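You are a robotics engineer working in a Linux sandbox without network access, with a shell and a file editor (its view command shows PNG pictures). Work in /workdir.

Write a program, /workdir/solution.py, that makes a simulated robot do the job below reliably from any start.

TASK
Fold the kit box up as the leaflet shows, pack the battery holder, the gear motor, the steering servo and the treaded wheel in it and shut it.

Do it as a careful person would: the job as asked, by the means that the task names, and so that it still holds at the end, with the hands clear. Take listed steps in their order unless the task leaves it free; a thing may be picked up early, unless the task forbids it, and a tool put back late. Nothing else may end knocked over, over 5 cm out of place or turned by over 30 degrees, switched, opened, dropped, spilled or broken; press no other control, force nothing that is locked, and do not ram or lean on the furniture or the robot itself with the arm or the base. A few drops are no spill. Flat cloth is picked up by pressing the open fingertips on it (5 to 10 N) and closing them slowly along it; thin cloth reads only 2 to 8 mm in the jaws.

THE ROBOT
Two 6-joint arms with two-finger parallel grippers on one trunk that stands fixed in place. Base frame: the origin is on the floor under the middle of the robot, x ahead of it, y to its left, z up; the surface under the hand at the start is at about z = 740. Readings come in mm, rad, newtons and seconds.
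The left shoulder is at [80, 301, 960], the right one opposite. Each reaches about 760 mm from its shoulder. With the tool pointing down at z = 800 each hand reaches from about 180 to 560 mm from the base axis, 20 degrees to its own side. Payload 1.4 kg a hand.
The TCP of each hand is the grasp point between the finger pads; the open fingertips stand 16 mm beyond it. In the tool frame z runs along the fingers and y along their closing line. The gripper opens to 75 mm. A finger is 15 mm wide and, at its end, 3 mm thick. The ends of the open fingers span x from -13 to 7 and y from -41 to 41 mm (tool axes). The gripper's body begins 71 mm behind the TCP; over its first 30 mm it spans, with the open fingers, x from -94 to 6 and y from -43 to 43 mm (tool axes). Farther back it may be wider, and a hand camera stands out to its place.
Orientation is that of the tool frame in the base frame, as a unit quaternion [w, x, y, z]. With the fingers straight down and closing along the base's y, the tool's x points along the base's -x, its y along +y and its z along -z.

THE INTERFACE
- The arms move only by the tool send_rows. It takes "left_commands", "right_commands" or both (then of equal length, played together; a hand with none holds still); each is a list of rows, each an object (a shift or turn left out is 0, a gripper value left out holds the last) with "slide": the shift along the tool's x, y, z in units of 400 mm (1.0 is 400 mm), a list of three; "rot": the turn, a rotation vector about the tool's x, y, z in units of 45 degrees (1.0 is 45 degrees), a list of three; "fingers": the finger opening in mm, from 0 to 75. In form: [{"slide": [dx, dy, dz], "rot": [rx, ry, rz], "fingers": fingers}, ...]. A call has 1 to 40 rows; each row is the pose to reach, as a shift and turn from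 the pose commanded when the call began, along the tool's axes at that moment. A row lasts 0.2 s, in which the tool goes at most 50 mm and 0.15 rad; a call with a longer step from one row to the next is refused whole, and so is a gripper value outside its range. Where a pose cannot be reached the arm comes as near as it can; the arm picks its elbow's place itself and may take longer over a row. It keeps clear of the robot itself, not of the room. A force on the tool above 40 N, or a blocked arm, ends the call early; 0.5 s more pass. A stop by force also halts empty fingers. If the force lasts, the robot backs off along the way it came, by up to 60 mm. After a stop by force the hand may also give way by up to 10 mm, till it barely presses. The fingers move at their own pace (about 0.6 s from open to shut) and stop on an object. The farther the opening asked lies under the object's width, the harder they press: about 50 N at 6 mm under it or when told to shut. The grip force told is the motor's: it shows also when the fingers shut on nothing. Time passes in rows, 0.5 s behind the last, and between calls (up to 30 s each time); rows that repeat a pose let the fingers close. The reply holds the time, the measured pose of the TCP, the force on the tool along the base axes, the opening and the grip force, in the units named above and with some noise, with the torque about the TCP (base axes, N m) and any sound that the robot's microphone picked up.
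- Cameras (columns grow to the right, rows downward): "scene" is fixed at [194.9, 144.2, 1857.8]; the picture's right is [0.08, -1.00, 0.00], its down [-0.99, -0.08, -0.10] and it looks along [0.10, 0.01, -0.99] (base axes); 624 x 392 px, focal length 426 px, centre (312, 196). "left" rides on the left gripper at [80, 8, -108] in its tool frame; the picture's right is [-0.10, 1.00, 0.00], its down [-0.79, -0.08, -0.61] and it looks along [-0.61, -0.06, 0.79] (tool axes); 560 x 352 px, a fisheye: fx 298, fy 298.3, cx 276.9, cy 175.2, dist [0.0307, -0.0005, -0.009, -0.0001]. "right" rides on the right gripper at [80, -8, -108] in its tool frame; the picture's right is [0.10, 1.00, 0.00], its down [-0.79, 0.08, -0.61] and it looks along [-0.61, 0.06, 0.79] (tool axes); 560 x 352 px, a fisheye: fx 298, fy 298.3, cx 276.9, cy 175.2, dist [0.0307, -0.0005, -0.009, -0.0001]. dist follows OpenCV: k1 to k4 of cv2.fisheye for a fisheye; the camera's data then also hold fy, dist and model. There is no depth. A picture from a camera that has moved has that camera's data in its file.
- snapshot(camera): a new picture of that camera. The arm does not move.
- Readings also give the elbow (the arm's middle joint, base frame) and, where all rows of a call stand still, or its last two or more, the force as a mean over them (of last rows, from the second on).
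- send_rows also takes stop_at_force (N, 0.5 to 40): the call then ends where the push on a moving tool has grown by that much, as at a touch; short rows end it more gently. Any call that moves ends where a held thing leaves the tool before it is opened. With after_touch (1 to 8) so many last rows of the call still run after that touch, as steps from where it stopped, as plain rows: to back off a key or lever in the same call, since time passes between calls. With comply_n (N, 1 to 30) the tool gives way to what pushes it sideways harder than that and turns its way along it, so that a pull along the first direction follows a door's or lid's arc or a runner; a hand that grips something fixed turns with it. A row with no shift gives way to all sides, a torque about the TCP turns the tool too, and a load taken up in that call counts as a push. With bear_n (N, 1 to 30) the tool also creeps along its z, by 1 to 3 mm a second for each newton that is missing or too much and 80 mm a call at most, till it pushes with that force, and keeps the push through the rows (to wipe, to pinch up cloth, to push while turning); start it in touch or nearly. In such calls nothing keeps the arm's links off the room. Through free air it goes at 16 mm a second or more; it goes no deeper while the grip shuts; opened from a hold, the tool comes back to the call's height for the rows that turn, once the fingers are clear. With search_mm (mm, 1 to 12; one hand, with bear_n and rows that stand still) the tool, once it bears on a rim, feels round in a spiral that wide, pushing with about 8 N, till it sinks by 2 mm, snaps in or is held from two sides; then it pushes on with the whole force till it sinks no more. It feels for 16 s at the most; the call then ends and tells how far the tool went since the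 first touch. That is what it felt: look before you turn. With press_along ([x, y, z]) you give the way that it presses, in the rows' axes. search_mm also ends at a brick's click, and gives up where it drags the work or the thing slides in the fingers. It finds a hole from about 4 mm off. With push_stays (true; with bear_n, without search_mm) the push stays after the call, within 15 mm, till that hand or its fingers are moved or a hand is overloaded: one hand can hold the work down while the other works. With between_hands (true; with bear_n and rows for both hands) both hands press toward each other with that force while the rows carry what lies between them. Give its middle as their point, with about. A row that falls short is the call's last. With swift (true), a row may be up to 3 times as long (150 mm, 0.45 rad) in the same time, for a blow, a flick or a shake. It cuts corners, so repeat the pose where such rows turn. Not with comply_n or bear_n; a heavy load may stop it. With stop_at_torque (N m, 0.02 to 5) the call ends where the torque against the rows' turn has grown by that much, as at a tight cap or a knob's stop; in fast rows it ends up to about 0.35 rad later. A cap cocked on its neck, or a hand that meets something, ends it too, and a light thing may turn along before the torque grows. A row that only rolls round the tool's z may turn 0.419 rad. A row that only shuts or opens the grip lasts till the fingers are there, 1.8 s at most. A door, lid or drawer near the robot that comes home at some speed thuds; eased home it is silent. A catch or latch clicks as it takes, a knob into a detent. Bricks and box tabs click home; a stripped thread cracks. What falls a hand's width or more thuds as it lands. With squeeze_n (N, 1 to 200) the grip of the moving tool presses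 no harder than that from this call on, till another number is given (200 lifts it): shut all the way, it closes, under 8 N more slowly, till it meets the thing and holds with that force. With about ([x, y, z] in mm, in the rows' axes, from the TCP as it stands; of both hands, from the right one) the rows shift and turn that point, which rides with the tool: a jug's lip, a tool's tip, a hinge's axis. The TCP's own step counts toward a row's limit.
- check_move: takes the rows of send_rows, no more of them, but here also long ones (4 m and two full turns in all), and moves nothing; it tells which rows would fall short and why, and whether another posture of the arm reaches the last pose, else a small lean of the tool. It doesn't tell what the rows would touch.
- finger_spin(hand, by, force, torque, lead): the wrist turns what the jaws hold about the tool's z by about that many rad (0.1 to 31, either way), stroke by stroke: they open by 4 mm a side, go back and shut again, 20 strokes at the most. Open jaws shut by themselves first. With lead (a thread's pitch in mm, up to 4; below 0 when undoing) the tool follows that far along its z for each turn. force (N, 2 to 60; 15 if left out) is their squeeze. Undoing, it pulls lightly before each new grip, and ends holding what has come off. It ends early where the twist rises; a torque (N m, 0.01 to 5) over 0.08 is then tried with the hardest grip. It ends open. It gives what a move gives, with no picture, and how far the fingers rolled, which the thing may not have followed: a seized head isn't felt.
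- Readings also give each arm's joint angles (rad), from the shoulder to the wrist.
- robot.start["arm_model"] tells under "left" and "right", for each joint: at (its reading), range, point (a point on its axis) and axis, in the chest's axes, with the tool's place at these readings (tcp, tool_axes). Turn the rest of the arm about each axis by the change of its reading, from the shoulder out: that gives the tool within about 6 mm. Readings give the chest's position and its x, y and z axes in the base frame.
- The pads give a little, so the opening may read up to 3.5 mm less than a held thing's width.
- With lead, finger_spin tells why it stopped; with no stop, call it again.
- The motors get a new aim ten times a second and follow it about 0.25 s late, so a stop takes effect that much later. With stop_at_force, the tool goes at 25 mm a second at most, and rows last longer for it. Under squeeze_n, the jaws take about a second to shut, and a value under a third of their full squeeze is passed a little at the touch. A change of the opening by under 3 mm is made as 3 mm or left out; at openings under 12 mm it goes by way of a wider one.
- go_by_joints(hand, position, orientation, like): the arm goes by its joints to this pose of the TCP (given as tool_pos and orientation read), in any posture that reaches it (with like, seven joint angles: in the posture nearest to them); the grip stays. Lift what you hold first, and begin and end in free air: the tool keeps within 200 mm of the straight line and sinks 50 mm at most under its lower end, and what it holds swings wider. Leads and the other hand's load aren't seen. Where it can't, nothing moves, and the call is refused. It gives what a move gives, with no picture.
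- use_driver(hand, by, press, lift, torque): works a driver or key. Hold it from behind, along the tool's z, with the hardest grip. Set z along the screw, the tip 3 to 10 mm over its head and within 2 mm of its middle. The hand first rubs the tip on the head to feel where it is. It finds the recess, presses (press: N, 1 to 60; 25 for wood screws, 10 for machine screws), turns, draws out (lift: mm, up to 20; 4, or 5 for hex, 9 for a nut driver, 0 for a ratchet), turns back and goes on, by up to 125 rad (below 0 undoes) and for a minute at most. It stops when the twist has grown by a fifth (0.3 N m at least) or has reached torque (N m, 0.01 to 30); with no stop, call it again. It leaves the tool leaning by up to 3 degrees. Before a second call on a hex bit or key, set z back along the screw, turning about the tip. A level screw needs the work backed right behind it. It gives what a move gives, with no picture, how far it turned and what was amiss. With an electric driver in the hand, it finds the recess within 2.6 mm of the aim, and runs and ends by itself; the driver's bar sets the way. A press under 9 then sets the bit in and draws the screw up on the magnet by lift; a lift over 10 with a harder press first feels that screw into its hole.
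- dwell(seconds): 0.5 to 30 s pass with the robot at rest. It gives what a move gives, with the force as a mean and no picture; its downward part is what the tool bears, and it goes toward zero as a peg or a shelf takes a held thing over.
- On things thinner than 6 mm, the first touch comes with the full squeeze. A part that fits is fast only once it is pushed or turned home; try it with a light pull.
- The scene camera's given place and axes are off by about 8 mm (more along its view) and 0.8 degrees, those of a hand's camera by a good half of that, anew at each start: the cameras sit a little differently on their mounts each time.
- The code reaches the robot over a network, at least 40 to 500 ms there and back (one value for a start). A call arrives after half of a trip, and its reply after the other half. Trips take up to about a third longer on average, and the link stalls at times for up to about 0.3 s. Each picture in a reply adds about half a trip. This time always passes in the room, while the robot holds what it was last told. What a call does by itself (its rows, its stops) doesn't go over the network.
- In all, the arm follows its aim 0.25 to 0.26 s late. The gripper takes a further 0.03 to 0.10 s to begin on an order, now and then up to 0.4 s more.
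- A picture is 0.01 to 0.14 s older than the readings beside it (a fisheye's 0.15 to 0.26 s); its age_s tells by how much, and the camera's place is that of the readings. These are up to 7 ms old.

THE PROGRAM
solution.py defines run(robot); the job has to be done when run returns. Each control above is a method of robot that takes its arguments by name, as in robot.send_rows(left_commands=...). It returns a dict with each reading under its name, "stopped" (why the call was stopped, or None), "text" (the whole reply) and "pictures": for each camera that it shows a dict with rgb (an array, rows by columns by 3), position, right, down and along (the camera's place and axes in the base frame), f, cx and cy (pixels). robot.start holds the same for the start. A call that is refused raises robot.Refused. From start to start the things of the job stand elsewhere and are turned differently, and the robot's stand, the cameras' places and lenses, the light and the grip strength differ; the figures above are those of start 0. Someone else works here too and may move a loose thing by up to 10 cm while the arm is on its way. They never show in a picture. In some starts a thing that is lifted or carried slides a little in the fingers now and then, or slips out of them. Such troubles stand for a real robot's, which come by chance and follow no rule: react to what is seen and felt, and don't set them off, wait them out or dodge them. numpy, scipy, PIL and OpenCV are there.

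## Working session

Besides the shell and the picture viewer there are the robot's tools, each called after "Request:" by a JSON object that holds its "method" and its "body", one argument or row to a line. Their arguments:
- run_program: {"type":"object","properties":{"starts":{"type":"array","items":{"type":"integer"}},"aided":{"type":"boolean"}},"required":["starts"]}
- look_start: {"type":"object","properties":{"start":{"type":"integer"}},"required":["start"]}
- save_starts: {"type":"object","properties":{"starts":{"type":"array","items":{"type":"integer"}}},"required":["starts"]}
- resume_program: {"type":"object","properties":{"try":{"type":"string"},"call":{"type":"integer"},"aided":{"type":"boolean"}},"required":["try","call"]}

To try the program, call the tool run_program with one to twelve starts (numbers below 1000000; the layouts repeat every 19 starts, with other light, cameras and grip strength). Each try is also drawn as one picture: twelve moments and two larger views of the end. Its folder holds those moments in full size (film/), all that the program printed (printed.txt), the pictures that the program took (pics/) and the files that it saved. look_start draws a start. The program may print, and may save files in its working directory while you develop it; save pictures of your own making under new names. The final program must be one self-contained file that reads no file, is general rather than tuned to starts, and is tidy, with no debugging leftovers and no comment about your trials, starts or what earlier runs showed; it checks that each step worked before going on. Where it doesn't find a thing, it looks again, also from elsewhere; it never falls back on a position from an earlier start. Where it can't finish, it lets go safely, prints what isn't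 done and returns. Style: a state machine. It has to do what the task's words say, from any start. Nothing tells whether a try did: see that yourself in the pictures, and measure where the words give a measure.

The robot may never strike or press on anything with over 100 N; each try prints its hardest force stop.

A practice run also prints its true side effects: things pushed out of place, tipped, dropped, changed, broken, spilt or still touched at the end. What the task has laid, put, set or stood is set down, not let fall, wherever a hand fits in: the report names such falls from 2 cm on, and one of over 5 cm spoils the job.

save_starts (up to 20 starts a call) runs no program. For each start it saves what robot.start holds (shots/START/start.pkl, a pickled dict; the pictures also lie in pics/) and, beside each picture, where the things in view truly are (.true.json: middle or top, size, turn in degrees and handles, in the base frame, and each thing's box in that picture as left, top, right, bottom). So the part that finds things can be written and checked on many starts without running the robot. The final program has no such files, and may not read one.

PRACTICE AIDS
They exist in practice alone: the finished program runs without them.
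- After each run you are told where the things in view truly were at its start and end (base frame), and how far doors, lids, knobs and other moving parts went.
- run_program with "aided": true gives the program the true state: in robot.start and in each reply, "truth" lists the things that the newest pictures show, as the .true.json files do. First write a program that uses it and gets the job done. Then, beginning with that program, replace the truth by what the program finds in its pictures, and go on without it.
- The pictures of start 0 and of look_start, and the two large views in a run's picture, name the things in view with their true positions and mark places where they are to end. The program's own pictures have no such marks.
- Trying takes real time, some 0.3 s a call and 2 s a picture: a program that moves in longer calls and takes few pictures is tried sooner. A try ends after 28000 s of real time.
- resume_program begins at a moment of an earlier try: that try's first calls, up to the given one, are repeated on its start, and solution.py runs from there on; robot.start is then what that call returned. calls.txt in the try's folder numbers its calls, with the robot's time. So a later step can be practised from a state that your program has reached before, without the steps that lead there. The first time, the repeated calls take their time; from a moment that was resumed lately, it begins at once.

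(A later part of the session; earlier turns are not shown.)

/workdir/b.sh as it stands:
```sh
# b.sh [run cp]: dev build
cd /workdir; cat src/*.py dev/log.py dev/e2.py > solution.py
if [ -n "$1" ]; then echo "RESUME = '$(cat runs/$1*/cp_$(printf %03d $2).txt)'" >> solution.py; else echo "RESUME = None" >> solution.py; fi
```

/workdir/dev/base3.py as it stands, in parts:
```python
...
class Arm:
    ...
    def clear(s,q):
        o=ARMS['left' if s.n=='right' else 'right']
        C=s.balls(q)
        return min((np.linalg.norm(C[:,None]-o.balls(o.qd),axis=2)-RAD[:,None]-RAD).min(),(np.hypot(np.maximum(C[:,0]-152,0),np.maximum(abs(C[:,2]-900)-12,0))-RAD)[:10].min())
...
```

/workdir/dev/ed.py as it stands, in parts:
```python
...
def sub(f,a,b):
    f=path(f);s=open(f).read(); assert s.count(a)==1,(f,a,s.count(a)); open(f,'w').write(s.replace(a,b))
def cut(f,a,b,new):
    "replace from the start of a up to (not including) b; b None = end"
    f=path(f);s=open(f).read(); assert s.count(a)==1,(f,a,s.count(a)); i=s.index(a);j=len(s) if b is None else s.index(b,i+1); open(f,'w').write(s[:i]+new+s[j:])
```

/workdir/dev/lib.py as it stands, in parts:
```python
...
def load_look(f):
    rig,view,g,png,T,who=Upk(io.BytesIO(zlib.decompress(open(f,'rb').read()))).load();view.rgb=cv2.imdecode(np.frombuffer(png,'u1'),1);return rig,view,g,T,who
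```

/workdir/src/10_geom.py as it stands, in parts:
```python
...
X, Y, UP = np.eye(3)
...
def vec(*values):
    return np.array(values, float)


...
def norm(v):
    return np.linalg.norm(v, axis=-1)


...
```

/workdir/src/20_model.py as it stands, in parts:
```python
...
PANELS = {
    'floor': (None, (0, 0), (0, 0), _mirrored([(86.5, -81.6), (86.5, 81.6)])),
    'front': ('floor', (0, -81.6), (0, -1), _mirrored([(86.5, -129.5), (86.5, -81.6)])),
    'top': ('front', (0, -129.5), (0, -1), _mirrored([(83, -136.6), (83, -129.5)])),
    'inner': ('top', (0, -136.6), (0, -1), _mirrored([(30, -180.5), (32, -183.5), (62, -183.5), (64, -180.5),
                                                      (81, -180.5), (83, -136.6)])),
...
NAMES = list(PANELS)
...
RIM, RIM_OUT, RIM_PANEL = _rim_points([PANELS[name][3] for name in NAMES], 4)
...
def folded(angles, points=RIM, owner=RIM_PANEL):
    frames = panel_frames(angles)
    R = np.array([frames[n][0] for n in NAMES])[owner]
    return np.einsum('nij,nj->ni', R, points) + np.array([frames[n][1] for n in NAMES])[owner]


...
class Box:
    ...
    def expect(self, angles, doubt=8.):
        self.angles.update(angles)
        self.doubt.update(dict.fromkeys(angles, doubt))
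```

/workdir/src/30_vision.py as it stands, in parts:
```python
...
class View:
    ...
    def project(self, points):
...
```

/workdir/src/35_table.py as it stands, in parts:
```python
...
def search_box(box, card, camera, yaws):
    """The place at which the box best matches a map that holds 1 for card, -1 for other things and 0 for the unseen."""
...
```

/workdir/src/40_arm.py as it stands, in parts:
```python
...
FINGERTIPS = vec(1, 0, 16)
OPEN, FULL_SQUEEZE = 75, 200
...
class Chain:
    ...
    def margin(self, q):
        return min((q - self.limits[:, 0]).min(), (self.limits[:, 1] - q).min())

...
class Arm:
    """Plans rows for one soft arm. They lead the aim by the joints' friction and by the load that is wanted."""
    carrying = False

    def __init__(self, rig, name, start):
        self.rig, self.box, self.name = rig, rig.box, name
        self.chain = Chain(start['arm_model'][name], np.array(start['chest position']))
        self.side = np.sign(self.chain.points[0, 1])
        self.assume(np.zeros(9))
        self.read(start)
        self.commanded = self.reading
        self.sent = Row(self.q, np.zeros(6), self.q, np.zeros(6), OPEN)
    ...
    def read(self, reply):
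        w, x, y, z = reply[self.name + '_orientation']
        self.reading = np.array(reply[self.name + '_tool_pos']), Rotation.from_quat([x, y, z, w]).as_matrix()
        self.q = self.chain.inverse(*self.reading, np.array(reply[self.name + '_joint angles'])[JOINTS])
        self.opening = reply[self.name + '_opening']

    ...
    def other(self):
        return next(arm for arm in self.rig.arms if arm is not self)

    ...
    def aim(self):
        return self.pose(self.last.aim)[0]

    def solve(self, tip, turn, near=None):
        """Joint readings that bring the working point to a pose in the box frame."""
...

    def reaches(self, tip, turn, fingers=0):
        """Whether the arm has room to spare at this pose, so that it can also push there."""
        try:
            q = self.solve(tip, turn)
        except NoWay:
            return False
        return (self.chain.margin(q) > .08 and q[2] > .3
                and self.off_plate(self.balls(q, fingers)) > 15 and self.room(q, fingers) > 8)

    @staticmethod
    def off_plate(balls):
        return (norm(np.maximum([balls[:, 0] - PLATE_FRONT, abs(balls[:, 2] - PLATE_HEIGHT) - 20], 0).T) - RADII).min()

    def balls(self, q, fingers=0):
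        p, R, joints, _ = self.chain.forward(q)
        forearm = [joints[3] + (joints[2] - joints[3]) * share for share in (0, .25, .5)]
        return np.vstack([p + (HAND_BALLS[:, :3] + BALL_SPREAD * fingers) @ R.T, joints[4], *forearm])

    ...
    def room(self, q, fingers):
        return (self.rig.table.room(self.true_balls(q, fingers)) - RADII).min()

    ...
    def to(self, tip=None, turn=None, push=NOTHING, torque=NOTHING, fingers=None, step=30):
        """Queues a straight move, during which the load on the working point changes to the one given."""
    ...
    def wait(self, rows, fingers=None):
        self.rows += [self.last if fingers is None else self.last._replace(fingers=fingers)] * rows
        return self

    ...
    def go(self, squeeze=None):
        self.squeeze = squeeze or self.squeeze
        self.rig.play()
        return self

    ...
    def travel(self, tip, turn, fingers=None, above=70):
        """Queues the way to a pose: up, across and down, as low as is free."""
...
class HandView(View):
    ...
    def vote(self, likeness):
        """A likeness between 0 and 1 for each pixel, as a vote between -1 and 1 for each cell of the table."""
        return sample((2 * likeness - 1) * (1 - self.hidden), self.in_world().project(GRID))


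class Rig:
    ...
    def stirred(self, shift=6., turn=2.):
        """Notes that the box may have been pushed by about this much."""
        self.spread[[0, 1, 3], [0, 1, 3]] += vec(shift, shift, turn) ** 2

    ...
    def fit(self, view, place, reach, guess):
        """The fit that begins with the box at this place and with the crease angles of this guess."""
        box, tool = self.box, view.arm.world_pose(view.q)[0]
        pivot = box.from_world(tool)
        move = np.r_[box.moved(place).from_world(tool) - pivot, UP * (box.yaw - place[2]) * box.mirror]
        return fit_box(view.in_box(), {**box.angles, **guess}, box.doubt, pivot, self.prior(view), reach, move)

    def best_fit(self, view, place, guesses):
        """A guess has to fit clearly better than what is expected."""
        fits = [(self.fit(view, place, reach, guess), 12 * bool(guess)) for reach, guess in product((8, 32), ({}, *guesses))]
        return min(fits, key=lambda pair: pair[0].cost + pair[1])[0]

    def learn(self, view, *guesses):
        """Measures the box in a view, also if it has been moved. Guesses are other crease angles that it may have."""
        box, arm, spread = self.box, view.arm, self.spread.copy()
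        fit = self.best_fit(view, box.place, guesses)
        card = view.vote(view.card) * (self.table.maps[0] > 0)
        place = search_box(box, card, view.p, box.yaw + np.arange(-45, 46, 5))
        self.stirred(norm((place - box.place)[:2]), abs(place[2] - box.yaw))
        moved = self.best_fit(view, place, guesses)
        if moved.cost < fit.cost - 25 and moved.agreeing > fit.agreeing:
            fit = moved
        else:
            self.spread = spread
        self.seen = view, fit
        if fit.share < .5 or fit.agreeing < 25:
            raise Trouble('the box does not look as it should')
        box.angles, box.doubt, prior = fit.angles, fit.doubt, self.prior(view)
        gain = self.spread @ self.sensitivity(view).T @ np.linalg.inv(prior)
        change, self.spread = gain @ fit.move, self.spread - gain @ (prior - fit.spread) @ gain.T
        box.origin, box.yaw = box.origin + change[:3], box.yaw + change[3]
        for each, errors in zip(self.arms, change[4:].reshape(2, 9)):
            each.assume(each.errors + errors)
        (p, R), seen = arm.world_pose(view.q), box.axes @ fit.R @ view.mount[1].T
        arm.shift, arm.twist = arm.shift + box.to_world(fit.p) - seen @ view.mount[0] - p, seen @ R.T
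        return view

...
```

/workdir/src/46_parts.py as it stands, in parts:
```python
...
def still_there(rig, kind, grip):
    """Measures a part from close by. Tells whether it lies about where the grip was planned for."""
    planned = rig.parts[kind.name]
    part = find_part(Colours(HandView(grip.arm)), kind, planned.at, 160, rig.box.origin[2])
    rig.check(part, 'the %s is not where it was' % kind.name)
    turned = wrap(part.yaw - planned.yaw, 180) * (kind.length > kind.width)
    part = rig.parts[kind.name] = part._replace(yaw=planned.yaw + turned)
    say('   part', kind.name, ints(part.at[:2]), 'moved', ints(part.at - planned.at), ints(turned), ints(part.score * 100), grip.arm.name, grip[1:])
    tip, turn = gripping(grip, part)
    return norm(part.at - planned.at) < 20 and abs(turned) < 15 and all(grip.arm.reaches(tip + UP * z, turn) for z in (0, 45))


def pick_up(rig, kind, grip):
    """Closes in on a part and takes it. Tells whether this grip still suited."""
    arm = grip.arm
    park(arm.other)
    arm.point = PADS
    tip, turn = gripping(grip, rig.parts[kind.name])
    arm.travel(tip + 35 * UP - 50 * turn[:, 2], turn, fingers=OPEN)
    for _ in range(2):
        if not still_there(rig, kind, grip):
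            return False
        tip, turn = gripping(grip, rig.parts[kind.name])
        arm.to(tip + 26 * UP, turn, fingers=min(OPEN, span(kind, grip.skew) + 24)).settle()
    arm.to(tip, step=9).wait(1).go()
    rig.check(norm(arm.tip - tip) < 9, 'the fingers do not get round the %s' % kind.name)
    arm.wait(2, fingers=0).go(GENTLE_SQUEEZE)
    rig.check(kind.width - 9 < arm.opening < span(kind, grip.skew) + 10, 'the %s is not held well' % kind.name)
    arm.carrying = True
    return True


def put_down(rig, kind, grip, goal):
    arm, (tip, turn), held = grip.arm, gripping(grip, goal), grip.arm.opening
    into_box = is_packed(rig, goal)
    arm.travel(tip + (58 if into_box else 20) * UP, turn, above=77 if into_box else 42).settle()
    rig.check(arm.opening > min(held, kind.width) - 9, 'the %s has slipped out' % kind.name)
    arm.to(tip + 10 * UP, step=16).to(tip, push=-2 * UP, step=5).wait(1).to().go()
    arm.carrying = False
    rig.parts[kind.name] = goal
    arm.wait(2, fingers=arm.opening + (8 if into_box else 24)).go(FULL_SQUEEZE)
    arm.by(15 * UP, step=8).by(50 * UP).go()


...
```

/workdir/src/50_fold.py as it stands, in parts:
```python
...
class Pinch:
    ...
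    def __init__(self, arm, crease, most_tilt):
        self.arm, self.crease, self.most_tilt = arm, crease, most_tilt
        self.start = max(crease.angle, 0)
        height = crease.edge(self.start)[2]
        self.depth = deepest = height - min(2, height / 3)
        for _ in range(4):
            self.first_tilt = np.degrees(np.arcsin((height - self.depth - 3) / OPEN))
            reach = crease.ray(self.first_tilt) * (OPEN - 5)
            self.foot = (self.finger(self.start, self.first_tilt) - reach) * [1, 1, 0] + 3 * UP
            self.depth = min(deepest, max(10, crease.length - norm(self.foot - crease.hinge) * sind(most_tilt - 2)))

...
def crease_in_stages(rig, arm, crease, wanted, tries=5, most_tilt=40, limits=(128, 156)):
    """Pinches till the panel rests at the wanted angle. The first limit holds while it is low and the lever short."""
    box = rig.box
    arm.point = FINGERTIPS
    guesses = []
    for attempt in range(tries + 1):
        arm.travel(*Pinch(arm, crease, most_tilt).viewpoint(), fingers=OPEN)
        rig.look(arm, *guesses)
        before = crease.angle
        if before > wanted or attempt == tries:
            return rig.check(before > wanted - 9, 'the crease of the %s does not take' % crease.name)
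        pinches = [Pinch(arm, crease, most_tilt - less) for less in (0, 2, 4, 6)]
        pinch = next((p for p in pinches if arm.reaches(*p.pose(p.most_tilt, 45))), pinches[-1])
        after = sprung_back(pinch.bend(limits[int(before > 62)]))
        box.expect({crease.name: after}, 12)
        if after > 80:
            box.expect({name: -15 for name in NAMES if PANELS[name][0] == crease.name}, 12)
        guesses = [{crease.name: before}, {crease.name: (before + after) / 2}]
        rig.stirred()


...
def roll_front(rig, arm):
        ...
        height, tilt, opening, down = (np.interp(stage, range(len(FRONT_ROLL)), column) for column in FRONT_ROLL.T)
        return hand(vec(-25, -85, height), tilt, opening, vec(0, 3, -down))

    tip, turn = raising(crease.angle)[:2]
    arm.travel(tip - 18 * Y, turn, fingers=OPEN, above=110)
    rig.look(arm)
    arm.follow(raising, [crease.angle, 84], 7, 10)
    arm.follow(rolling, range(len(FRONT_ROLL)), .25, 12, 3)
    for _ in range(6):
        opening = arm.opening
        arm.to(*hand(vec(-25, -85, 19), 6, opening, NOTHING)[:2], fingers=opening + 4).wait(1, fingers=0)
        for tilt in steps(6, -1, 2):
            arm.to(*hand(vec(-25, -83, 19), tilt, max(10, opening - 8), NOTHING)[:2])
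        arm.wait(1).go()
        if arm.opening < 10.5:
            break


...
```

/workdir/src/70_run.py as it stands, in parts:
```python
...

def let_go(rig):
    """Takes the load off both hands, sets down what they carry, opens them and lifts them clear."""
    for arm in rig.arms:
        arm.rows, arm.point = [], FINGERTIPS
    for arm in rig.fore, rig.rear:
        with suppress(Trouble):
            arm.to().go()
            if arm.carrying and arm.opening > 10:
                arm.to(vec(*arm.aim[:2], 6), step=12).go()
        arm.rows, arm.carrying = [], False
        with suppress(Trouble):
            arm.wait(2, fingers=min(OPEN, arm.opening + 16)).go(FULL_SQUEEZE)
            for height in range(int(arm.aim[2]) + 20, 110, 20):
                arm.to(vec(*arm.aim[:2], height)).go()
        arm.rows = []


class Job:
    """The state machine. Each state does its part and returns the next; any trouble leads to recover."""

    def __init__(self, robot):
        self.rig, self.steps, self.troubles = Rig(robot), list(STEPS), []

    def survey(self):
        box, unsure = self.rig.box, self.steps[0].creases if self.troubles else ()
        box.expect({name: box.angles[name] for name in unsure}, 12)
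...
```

```bash
cd /workdir && cat dev/log.py dev/e2.py; cat dev/t31.py; cat dev/t25.py; cat dev/ed.py; cat r.sh f.sh
```

```text
# ======== DEV ONLY
import pickle, sys, traceback, base64, zlib, io
np.set_printoptions(suppress=True, precision=1, linewidth=170)
OUT = open('out.txt', 'w'); TRUE = {}; SHOWN = {}; DEV = dict(n=0, look=0)
def say(*a): print(*a, file=OUT, flush=True)
def ints(v): return ','.join('%.0f' % x for x in np.ravel(v)).replace('-0,', '0,')
TN = {'left side': 'side-', 'right side': 'side+', 'left front ear': 'front ear-', 'right front ear': 'front ear+', 'left back ear': 'back ear-', 'right back ear': 'back ear+', 'front wall': 'front', 'wall top': 'top', 'inner wall': 'inner', 'back wall': 'back', 'lid': 'lid', 'lid flap': 'flap', 'left lid wing': 'wing-', 'right lid wing': 'wing+'}
def short(n): return n.replace('front ear', 'fe').replace('back ear', 'be').replace('side', 's').replace('wing', 'w')
def note_truth(r):
    T = r.get('truth', [])
    for t in T:
        if t['name'] == 'kit box': TRUE['box'] = np.array([*t['centre'], t['yaw'], t['tilt']])
    for t in T:
        if 'now' in t:
            n = TN[t['name'][8:]]
            if abs(TRUE.get('box', [0] * 4)[3]) > 90: n = n.translate(str.maketrans('+-', '-+'))
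            TRUE[n] = np.array([t['now']])
        elif not t['name'].startswith('kit'): TRUE[t['name'].split()[1]] = np.array([*t['centre'], t['yaw'], t['tilt']])
def changes():
    o = []
    for k, v in TRUE.items():
        if np.abs(v - SHOWN.get(k, 0)).max() > 1.6: SHOWN[k] = v; o.append(short(k) + '=' + ints(v))
    return ' '.join(sorted(o))
def caller():
    f = sys._getframe(2)
    while f.f_code.co_name in ('go', 'play', '__init__', 'look', 'dlook', 'dplay', 'settle', 'arrive'): f = f.f_back
    return f.f_code.co_name
class Proxy:
    def __init__(s, r): s.r = r; s.start = r.start; s.Refused = r.Refused; note_truth(r.start)
    def __getattr__(s, n):
        def f(**k):
            r = getattr(s.r, n)(**k); DEV['n'] += 1; note_truth(r); DEV['reply'] = r
            if n != 'snapshot':
                extra = [l for l in r['text'].split('\n') if l and not l.startswith(('left_', 'right_', 'chest', 'time', 'stops so')) and 'allow a turn' not in l]
                if extra or r.get('stopped'): say('   !', n, re.sub(r'\(the readings.*|; the commanded.*', '', str(extra))[:200])
            return r
        return f
_play, _look = Rig.play, Rig.learn
def dplay(rig, **k):
    arms = [a for a in rig.arms if a.rows]
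    try: return _play(rig, **k)
    finally:
        c = changes()
        for a in arms:
            tip, R = a.pose(); t0, R0 = a.pose(a.sent.aim); p, Q = a.chain.forward(a.q)[:2]
            J = a.chain.jacobian(a.q, p + Q @ a.point)[:3].T / STIFFNESS[:, None]
            F = rig.box.axes.T @ np.linalg.lstsq(J / FRICTION_LAG[:, None], (a.sent.command - a.q - a.sent.lag * a.friction - a.sag) / FRICTION_LAG, rcond=None)[0]
            say('%s%d' % ('*' if c else '#', DEV['n']), a.name[0], caller(), ints(t0), 'e' + ints(tip - t0), 'r' + ints(unrot(R @ R0.T)), 'F' + ints(-rig.box.axes.T @ DEV['reply'][a.name + '_ft_force']), 'o%.0f' % a.opening + ('/%.0f' % DEV['reply'][a.name + '_finger_force']).replace('/0', '').replace('/-0', ''), c); c = ''
def overlay(view, fit, tag):
    im = view.rgb[..., ::-1].copy(); im[view.hidden > 0, 0] = 110; view.p, view.R = fit.p, fit.R
    for u in view.project(folded(fit.angles, RIM + UP * 1.5)): cv2.circle(im, tuple(np.clip(u * 8, -1e4, 1e4).astype(int).tolist()), 4, (0, 255, 0), -1, shift=3)
    if view.k is not None: im = np.ascontiguousarray(im[::-1, ::-1])
    cv2.imwrite('look%03d%s.png' % (DEV['n'], tag), im)
def dlook(rig, view, *g, **k):
    arm = view.arm; t0, R0 = arm.pose(view.q); DEV['look'] += 1; rig.seen = None; big = [n for n, d in rig.box.doubt.items() if d > 4]
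    if 'DRY' not in globals() and caller() != 'take_stock':
        f = io.BytesIO(); rgb = view.rgb; view.rgb = None; [view.__dict__.pop(n, 0) for n in ('card', 'solid')]
        Pk(f).dump((rig, view, g, cv2.imencode('.png', rgb)[1].tobytes(), dict(TRUE), caller())); view.rgb = rgb; open('L%03d.pkl' % DEV['n'], 'wb').write(zlib.compress(f.getvalue(), 1))
    try: return _look(rig, view, *g, **k)
    finally:
        if rig.seen:
            view, fit = rig.seen; rig.seen = None; overlay(view, fit, arm.name[0] + (str(DEV['look']) if caller() == 'take_stock' else '')); t, R = arm.pose(view.q); b = rig.box
            say('L%d' % DEV['n'], arm.name[0], caller(), '%d/%.2f/%.0f' % (fit.agreeing, fit.share, fit.cost), 'd' + ints(t - t0), 'r' + ints(unrot(R @ R0.T)), 'boxerr' + ints(np.r_[b.origin[:2], b.yaw] - TRUE['box'][[0, 1, 3]]) if 'box' in TRUE else 'box' + ints([*b.origin[:2], b.yaw]),
                *['%s %.0f~%.0f(%s)' % (short(n), fit.angles[n], d, ints(TRUE.get(n, []))) for n, d in fit.doubt.items() if n in big or abs(fit.angles[n] - TRUE.get(n, fit.angles[n])) > 4])
Rig.play, Rig.learn = dplay, dlook
class Pk(pickle.Pickler):
    def persistent_id(s, o):
        if isinstance(o, Proxy): return 'robot'
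        if (isinstance(o, type) or type(o) is type(say)) and globals().get(o.__name__) is o and o is not Rotation: return o.__name__
class Upk(pickle.Unpickler):
    def persistent_load(s, i): return DEV['robot'] if i == 'robot' else globals()[i]
def checkpoint(obj, tag):
    if isinstance(obj, Rehearsal): return
    obj = DEV.get('job', obj)
    f = io.BytesIO(); Pk(f).dump((obj, DEV['n'], dict(SHOWN), dict(TRUE))); open('cp_%03d.txt' % DEV['n'], 'w').write(base64.b64encode(zlib.compress(f.getvalue())).decode()); say('== CP', DEV['n'], tag)
def run(robot):
    DEV['robot'] = robot = Proxy(robot); obj = None
    if RESUME:
        obj, DEV['n'], s, t = Upk(io.BytesIO(zlib.decompress(base64.b64decode(RESUME)))).load(); SHOWN.update(s); TRUE.update({**t, **TRUE})
    else: changes()
    try: main(robot, obj)
    except Exception: say('\n'.join(l for l in traceback.format_exc().split('\n') if '^^' not in l and 'File' not in l)[-500:])
def snap(tag, *cams):
    if 'DRY' in globals(): return
    for c in cams or ('scene',):
        r = DEV['robot'].snapshot(camera=c); im = r['pictures'][c]['rgb'][..., ::-1]
        cv2.imwrite('s%s_%s.png' % (tag, c[0]), im if c == 'scene' else im[::-1, ::-1])
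    say('   ', tag, changes())
def main(robot, job):
    state = getattr(job, FIRST) if job else None
    DEV['job'] = job = job or Job(robot); state = state or job.survey; n = 0
    while state:
        try:
            if state == job.work: checkpoint(job, job.steps[0].work.__name__)
            state = state()
        except (Trouble, robot.Refused) as trouble:
            say('!! TROUBLE', job.steps[0].work.__name__, trouble, [f.name for f in traceback.extract_tb(trouble.__traceback__)][2:6], changes())
            job.troubles.append(str(trouble)); state = job.recover; n += 1
            if n >= STOP: snap('t', 'scene', 'left', 'right'); return
    say('== END', len(job.steps), 'left', *[short(k) + '=' + ints(v) for k, v in TRUE.items() if k in ('lid', 'flap', 'back')])
FIRST, STOP = 'work', 2
# offline re-run of logged looks: t31.py glob
exec(open('/workdir/dev/lib.py').read())
from multiprocessing import Pool
def one(f):
    rig,view,g,T,who=load_look(f);d0=dict(rig.box.doubt);t0=view.arm.pose(view.q)[0]
    try: rig.learn(view,*g)
    except Trouble: pass
    fit=rig.seen[1];bad=['%s %.0f~%.0f(%.0f)'%(n,a,fit.doubt[n],T[n][0]) for n,a in fit.angles.items() if d0.get(n,0)>4 and n in T and abs(a-T[n][0])>max(6,2.5*fit.doubt[n])]
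    return f[5:-4],who,fit.agreeing,round(fit.share,2),round(fit.cost),ints(view.arm.pose(view.q)[0]-t0),bad
if __name__=='__main__':
    t=time.time()
    with Pool(2) as P: R=P.map(one,sorted(f for a in sys.argv[1:] for f in glob.glob(a)))
    for r in R:
        if r[3]<.75 or r[6]: print(*r)
    print(len(R),'mean share %.3f cost %.1f, %.0fs'%(np.mean([r[3] for r in R]),np.mean([r[4] for r in R]),time.time()-t))
exec(open('/workdir/dev/lib.py').read())
from multiprocessing import Pool
O=[]
def say(*a): pass
_ck=Rig.check
Rig.check=lambda r,h,f: None if "missed" in f or "show" in f or "tabs" in f or "shut" in f else _ck(r,h,f)
def play(rig):
    for a in rig.arms:
        if a.carrying and a.rows: DEV['h']=max(DEV['h'],max(a.pose(r.aim)[0][2] for r in a.rows))
        a.sent,a.rows=a.last,[];a.q,a.opening=a.sent.aim,a.sent.fingers or DEV.get('w',0)
Rig.play=play
class V:
    def in_world(s): return s
def look(rig,*a): rig.play();return V()
Rig.look=look;Colours=lambda v:v
def HandView(arm): arm.arrive()
def find_part(c,kind,near,within,base):
    p=DEV['rig'].parts[kind.name];DEV['w']=kind.width
    return p if norm(p.at-near)<within else None
_pd=put_down;_dr=drag
def put_down(rig,kind,g,goal):
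    DEV['h']=0;O.append('%s %s%d/%d'%(kind.name.split()[1],g.arm.name[0],wrap(g.skew,180),g.tilt));_pd(rig,kind,g,goal);O.append('>%s h%d;'%(ints(rig.box.from_world(goal.at)[:2] if is_packed(rig,goal) else goal.at[:2]),DEV['h']))
def drag(rig,g): O.append('drag');_dr(rig,g)
def one(f):
    rig,T=pickle.load(open(f,'rb'));DEV['rig']=rig;rig.table=Table(rig.table.maps[0]>0);O[:]=[int(f.split('start')[1][:2])%19];t0=time.time()
    try:
        for st in FOR_FRONT,FOR_LID:
            works=[s.work for s in STEPS if s.station==st];bring_to_station(rig,STEPS[4*(st==FOR_LID):]);O.append('|')
            for w in works:
                if w is not shut: w(rig)
        pack(rig);shut(rig)
    except Trouble as e:
        import traceback;O.append('!!%s %s'%(e,[f.name for f in traceback.extract_tb(e.__traceback__)][1:7]));O.append(DEV['whys'][-6:])
    return O+['%.0fs'%(time.time()-t0)]
if __name__=='__main__':
    with Pool(2) as P:
        for o in P.imap(one,[f for f in sorted(glob.glob('/workdir/runs/080*/stock.pkl')) if not sys.argv[1:] or f.split('start')[1][:2] in sys.argv]): print(*o,flush=True)
import glob
def path(f): return glob.glob('/workdir/src/%s*'%f)[0] if isinstance(f,int) else f
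def sub(f,a,b):
    f=path(f);s=open(f).read(); assert s.count(a)==1,(f,a,s.count(a)); open(f,'w').write(s.replace(a,b))
def cut(f,a,b,new):
    "replace from the start of a up to (not including) b; b None = end"
    f=path(f);s=open(f).read(); assert s.count(a)==1,(f,a,s.count(a)); i=s.index(a);j=len(s) if b is None else s.index(b,i+1); open(f,'w').write(s[:i]+new+s[j:])
# r.sh [pattern] [width]: filtered logs of all starts of the last run
cd /workdir; N=${RUN:-$(ls runs | tail -1 | cut -c1-3)}; for d in runs/$N*; do echo "$d"; grep -E "${1:-^!!|^==|station|Error|   !}" $d/out.txt | cut -c1-${2:-170}; done
# f.sh start from to [run]: log lines of calls from..to
cd /workdir; N=${4:-$(ls runs | tail -1 | cut -c1-3)}; grep -v -E "stops so far: 1(, the hardest at 40 N)?'\]|take_stock|park" runs/${N}_start$1/out.txt | awk -v a=$2 -v b=$3 '/^[#*L][0-9]/{n=substr($1,2)+0} n>=a&&n<=b' | grep -E "${G:-.}" | sed -E 's/ (inner|top) (8[0-9]|9[0-9])~2.[0-9]*.//g; s/ [bf]e[-+] 8[6-9]~3.9[0-9].//g; s/crease_in_stages//; s/\(the readings.*//' | cut -c1-${W:-140}
```

```bash
cd /workdir && export OMP_NUM_THREADS=1 OPENBLAS_NUM_THREADS=1 && cat > /tmp/e.py <<'EOF'
exec(open('/workdir/dev/ed.py').read())
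cut(70,'def let_go(rig):','class Job:','''def set_back(arm):
    """Sets a carried part down where it was taken from, or else where it is."""
    try:
        tip, turn = arm.carrying
        arm.travel(tip + 20 * UP, turn).to(tip, step=6).wait(1).go()
    except Trouble:
        arm.rows = []
        arm.to(vec(*arm.aim[:2], 14), step=8).wait(1).go()


def let_go(rig):
    """Takes the load off both hands, sets down what they carry, opens them and lifts them clear."""
    def rise(arm):
        arm.carrying, arm.point = None, FINGERTIPS
        arm.wait(2, fingers=min(OPEN, arm.opening + 16)).go(FULL_SQUEEZE)
        for height in range(int(arm.aim[2]) + 20, 110, 20):
            arm.to(vec(*arm.aim[:2], height)).go()

    for arm in rig.fore, rig.rear:
        for move in [lambda arm: arm.to().go()] + [set_back] * bool(arm.carrying and arm.opening > 10) + [rise]:
            arm.rows, arm.other.rows = [], []
            with suppress(Trouble):
                move(arm)
        arm.rows = []


''')
sub(40,"    carrying = False\n","    carrying = None     # the pose at which the part in the fingers was taken\n")
sub(46,"    arm.carrying = True\n","    arm.carrying = tip, turn\n")
sub(46,"    arm.carrying = False\n","    arm.carrying = None\n")
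cut(40,"    def reaches(self","    @staticmethod",'''    def reaches(self, tip, turn, fingers=0, spare=1.):
        """Whether the arm has room to spare at this pose, so that it can also push there."""
        try:
            q = self.solve(tip, turn)
        except NoWay:
            return False
        return (self.chain.margin(q) > .08 * spare and q[2] > .3 * spare
                and self.off_plate(self.balls(q, fingers)) > 15 * spare and self.room(q, fingers) > 8 * spare)

''')
sub(46,"all(grip.arm.reaches(tip + UP * z, turn) for z in (0, 45))","all(grip.arm.reaches(tip + UP * z, turn, spare=.4) for z in (0, 26))")
sub(46,"    for _ in range(4):\n        things","    for _ in range(6):\n        things")
EOF
python3 /tmp/e.py; cat dev/lib.py; cat > dev/t32.py <<'EOF'
exec(open('/workdir/dev/lib.py').read())
rig,view,g,T,who=load_look(sys.argv[1]);box=rig.box
print(who,g,box.place,T['box'],{k:round(v) for k,v in box.angles.items() if v},box.doubt)
for st in (0,15,30):
    sp=rig.spread.copy();rig.stirred(st,st/4)
    for reach in 8,32,40:
        for gg in ({},*g):
            f=rig.fit(view,box.place,reach,gg);print(st,reach,gg,f.agreeing,round(f.share,2),round(f.cost),f.move)
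    rig.spread=sp
card = view.vote(view.card) * (rig.table.maps[0] > 0)
print(search_box(box, card, view.p, box.yaw + np.arange(-45, 46, 5)))
EOF
python3 dev/t32.py runs/088_start22/L126.pkl | cut -c1-200
```

```text
import glob,pickle,time,json,sys
exec(''.join(open(f).read() for f in sorted(glob.glob('/workdir/src/*.py'))).replace('    mismatch = np','    view.dbg = flat[good], target[good], normal[good], is_slot[good]\n    mismatch = np'))
np.set_printoptions(suppress=True,precision=1,linewidth=150)
TP=pickle.load(open('/workdir/dev/trueposes.pkl','rb'))
def q2R(q): return Rotation.from_quat([q[1],q[2],q[3],q[0]]).as_matrix()
DEV={}
def checkpoint(*a): pass
class Upk(pickle.Unpickler):
    def persistent_load(s, i): return None if i == 'robot' else globals()[i]
def ints(v): return ','.join('%.0f' % x for x in np.ravel(v))
say=print
import zlib,io
def load_look(f):
    rig,view,g,png,T,who=Upk(io.BytesIO(zlib.decompress(open(f,'rb').read()))).load();view.rgb=cv2.imdecode(np.frombuffer(png,'u1'),1);return rig,view,g,T,who
crease_in_stages ({'side+': np.float64(52.02518538121012)}, {'side+': np.float64(70.90009269060505)}) [ 388.8 -163.7    1.3] [ 360. -154.  742.    1.    0.] {'side+': 90, 'front ear+': -15, 'back ear+
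0 8 {} 8 0.05 480 [ 0.  -3.7  0.  -0.  -0.   0.3]
0 8 {'side+': np.float64(52.02518538121012)} 8 0.04 658 [ 0.  -3.7  0.  -0.  -0.   0.3]
0 8 {'side+': np.float64(70.90009269060505)} 8 0.04 587 [ 0.  -3.7  0.  -0.  -0.   0.3]
0 32 {} 23 0.15 533 [-8.3  1.5  0.8  0.1  0.2  1. ]
0 32 {'side+': np.float64(52.02518538121012)} 24 0.13 717 [-8.8  0.4  0.4  0.1  0.1  0.6]
0 32 {'side+': np.float64(70.90009269060505)} 24 0.14 650 [-8.8  0.4  0.4  0.1  0.1  0.6]
0 40 {} 12 0.06 150 [25.  -5.1 -0.6 -0.2 -0.4  0.1]
0 40 {'side+': np.float64(52.02518538121012)} 23 0.13 705 [-8.5  0.4  0.8  0.1  0.2  1.1]
0 40 {'side+': np.float64(70.90009269060505)} 23 0.13 637 [-8.5  0.4  0.8  0.1  0.2  1.1]
15 8 {} 8 0.05 484 [-0.2 -3.7  0.1 -0.   0.   0.4]
15 8 {'side+': np.float64(52.02518538121012)} 8 0.04 662 [-0.2 -3.7  0.1 -0.   0.   0.4]
15 8 {'side+': np.float64(70.90009269060505)} 8 0.04 592 [-0.2 -3.7  0.1 -0.   0.   0.4]
15 32 {} 22 0.16 529 [-9.7  7.9  0.2  0.1  0.   1.6]
15 32 {'side+': np.float64(52.02518538121012)} 23 0.15 705 [-9.6  5.   0.1  0.   0.   1.4]
15 32 {'side+': np.float64(70.90009269060505)} 23 0.16 637 [-9.6  5.   0.1  0.   0.   1.4]
15 40 {} 17 0.09 174 [18.1 -5.9  1.1 -0.2  0.  -0.1]
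15 40 {'side+': np.float64(52.02518538121012)} 9 0.05 748 [-11.9 -18.5   0.2  -0.1   0.    0.6]
15 40 {'side+': np.float64(70.90009269060505)} 9 0.05 686 [-11.9 -18.5   0.2  -0.1   0.    0.6]
30 8 {} 5 0.03 501 [-0.6 -3.8  0.  -0.   0.   0.3]
30 8 {'side+': np.float64(52.02518538121012)} 5 0.03 678 [-0.6 -3.8  0.  -0.   0.   0.3]
30 8 {'side+': np.float64(70.90009269060505)} 5 0.03 608 [-0.6 -3.8  0.  -0.   0.   0.3]
30 32 {} 21 0.18 524 [-9.9 12.9  0.   0.   0.   2.2]
30 32 {'side+': np.float64(52.02518538121012)} 22 0.18 702 [-9.9 12.9  0.   0.   0.   2.1]
30 32 {'side+': np.float64(70.90009269060505)} 22 0.18 633 [-9.9 12.9  0.   0.   0.   2.1]
30 40 {} 5 0.03 194 [19.5 -7.   1.  -0.2  0.  -0.3]
30 40 {'side+': np.float64(52.02518538121012)} 8 0.05 642 [-5.3 11.1  0.4  0.   0.  14.3]
30 40 {'side+': np.float64(70.90009269060505)} 8 0.05 554 [-5.3 11.1  0.4  0.   0.  14.3]
[ 345.5 -230.3  -18.7]
```

```bash
cd /workdir && export OMP_NUM_THREADS=1 OPENBLAS_NUM_THREADS=1 && cat > /tmp/e.py <<'EOF'
exec(open('/workdir/dev/ed.py').read())
cut(40,"    def learn(self, view","        self.seen =",'''    def search(self, view, guesses):
        """The best fit, also if the box has been moved or has slid; the filter then is the less sure of its place."""
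        box, sure = self.box, self.spread
        fit, spread = self.best_fit(view, box.place, guesses), sure
        card = view.vote(view.card) * (self.table.maps[0] > 0)
        slides = sorted(product(range(-32, 33, 16), range(-32, 33, 16), [0]), key=norm)[1:]
        for place in [search_box(box, card, view.p, box.yaw + np.arange(-45, 46, 5)), *box.place + slides]:
            self.spread = sure.copy()
            self.stirred(norm((place - box.place)[:2]), abs(place[2] - box.yaw) + 3)
            moved = self.best_fit(view, place, guesses)
            if moved.cost < fit.cost - 25 and moved.agreeing > fit.agreeing:
                fit, spread = moved, self.spread
            if fit.share > .7:
                break
        self.spread = spread
        return fit

    def learn(self, view, *guesses):
        """Measures the box in a view. Guesses are other crease angles that it may have."""
        box, arm, fit = self.box, view.arm, self.search(view, guesses)
''')
EOF
python3 /tmp/e.py; python3 dev/t31.py 'runs/088*/L*.pkl' | cut -c1-170; sed -i 's/rig.table=Table(rig.table.maps\[0\]>0)/rig.free=(rig.table.maps[0]>0).astype("u1");rig.table=Table(rig.free)/' dev/t25.py; python3 dev/t25.py | cut -c1-260
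```

```text
088_start22/L099 crease_in_stages 207 0.9 -87 -2,-1,-0 ['back ear- -13~2(-32)']
088_start22/L126 crease_in_stages 87 0.45 109 0,0,0 []
088_start24/L152 crease_in_stages 269 0.94 -208 1,2,-0 ['inner 27~2(20)']
088_start24/L190 crease_top 162 0.66 -4 1,-0,2 []
088_start29/L130 crease_in_stages 185 0.91 -100 0,-0,1 ['back ear- -15~2(-21)']
088_start36/L177 drag 110 0.89 3 -0,3,0 ['back ear- 0~2(-33)']
088_start36/L284 crease_top 197 0.69 -46 5,7,1 ['front 41~2(34)']
173 mean share 0.955 cost -77.2, 44s
2 servo l0/0 >512,400 h43; wheel r-60/0 >272,-400 h44; drag | drag | holder r0/12 >34,-36 h82; motor l0/12 >34,41 h209; servo l0/12 >-39,34 h218; wheel r75/12 >-41,-27 h81; 20s
3 holder r0/0 >472,-420 h42; motor l0/0 >512,320 h43; servo l0/0 >332,380 h43; drag | drag | holder r0/12 >34,-36 h77; motor l0/12 >34,41 h183; servo l0/12 >-39,34 h195; wheel r-60/22 >-41,-27 h89; 20s
5 holder r0/0 >372,-400 h42; servo l0/0 >312,440 h45; drag | drag | holder r0/12 >34,36 h230; motor l0/12 >33,-41 h77; servo l0/12 >-39,-33 h77; wheel r-60/22 >-41,27 h181; 20s
8 drag | drag | holder r0/22 >34,-36 h84; motor l0/12 >34,41 h217; servo l0/12 >-39,34 h217; wheel r-30/12 >-41,-27 h79; 19s
10 holder r-15/40 >512,-400 h77; wheel r-90/0 >352,-480 h42; drag drag | drag | holder r0/12 >34,-36 h78; motor l0/12 >34,41 h220; servo l0/22 >-39,33 h181; wheel r-90/12 >-41,-27 h77; 20s
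12 motor l0/0 >352,380 h42; servo l0/0 >512,400 h42; drag | drag | holder r0/12 >34,-36 h77; motor l0/12 >33,41 h197; servo l0/12 >-39,34 h182; wheel r45/12 >-41,-27 h79; 20s
15 holder r0/0 >472,-420 h46; motor l0/0 >352,380 h42; servo l-15/40 >532,280 h42; wheel r-90/40 >552,-360 h44; drag | drag | holder r0/12 >34,-36 h77; motor l0/12 >34,41 h197; servo l0/12 >-39,34 h218; wheel r-90/12 >-41,-27 h84; 20s
17 holder r0/0 >512,-400 h43; motor l0/0 >472,440 h42; servo l30/0 >312,440 h46; wheel r0/0 >272,-400 h54; drag drag | drag | holder r0/12 >34,-36 h78; motor l0/12 >34,41 h217; servo l0/12 >-39,33 h198; wheel r-30/12 >-41,-27 h80; 21s
18 holder r0/45 >512,-400 h78; motor l0/0 >312,400 h45; servo l-30/32 >432,440 h44; wheel r-75/0 >312,-440 h42; drag drag | drag | holder r0/12 >34,-36 h78; motor l0/12 >34,41 h199; servo l0/12 >-39,33 h217; wheel r-75/12 >-41,-27 h77; 20s
```

```bash
cd /workdir && export OMP_NUM_THREADS=1 OPENBLAS_NUM_THREADS=1 && cat > dev/t33.py <<'EOF'
# t33.py Lnnn.pkl ... : overlay of the offline fit -> view/b.png
exec(open('/workdir/dev/lib.py').read())
ims=[]
for f in sys.argv[1:]:
    rig,view,g,T,who=load_look(f)
    try: rig.learn(view,*g)
    except Trouble as e: print(e)
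    fit=rig.seen[1];print(who,fit.agreeing,fit.share,fit.cost,fit.move,['%s %.0f(%.0f)'%(n,a,T[n][0]) for n,a in fit.angles.items() if n in T and abs(a-T[n][0])>3],T['box'])
    im=view.rgb[...,::-1].copy();im[view.hidden>0,0]=110;view.p,view.R=fit.p,fit.R
    for u in view.project(folded(fit.angles,RIM+UP*1.5)): cv2.circle(im,tuple(np.clip(u*8,-1e4,1e4).astype(int).tolist()),4,(0,255,0),-1,shift=3)
    ims.append(im[::-1,::-1])
cv2.imwrite('/workdir/view/b.png',np.hstack(ims))
EOF
python3 dev/t33.py runs/088_start22/L126.pkl runs/088_start24/L190.pkl | cut -c1-250
```

```text
the box does not look as it should
crease_in_stages 87 0.4461538461538462 109.475 [21.3 -4.2  0.7 -0.   0.1  0.3] ['side+ 87(72)', 'front ear+ -14(-1)', 'back ear+ -15(-1)', 'back ear- -13(-32)'] [ 360. -154.  742.    1.    0.]
crease_top 162 0.6612244897959184 -4.5 [ 0.8 -0.4  1.9  0.2  0.  -0.1] ['top 0(6)', 'side+ 87(83)', 'front ear+ 91(95)', 'back ear+ -28(-36)', 'front ear- 88(95)'] [392. 182. 742. 176.   0.]
```

View /workdir/view/b.png

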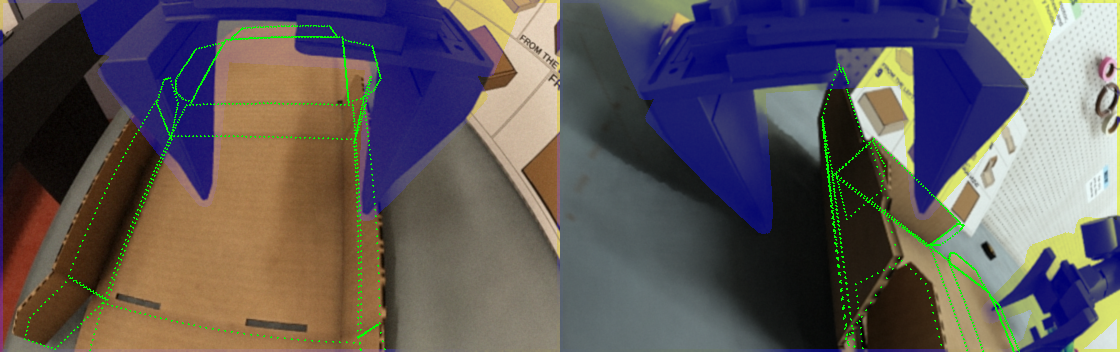

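```bash
cd /workdir && export OMP_NUM_THREADS=1 OPENBLAS_NUM_THREADS=1 && cat > /tmp/e.py <<'EOF'
exec(open('/workdir/dev/ed.py').read())
cut(50,"        box.expect({crease.name: after}, 12)","        rig.stirred()\n",'''        ears = {name: box.angles[name] for name in NAMES if PANELS[name][0] == crease.name}
        guesses = [{**ears, crease.name: angle} for angle in (before, (before + after) / 2)]
        box.expect({crease.name: after, **dict.fromkeys(ears if after > 80 else (), -20)}, 12)
''')
sub('/workdir/dev/e2.py',"'work', 2","'work', 4")
EOF
python3 /tmp/e.py; python3 dev/t25.py 21 24 | cut -c1-100; sh b.sh
```

```text
2 servo l0/0 >512,400 h43; wheel r-60/0 >272,-400 h44; drag | drag | holder r0/12 >34,-36 h82; motor
5 holder r0/0 >372,-400 h42; servo l0/0 >312,440 h45; drag | drag | holder r0/12 >34,36 h230; motor 
```

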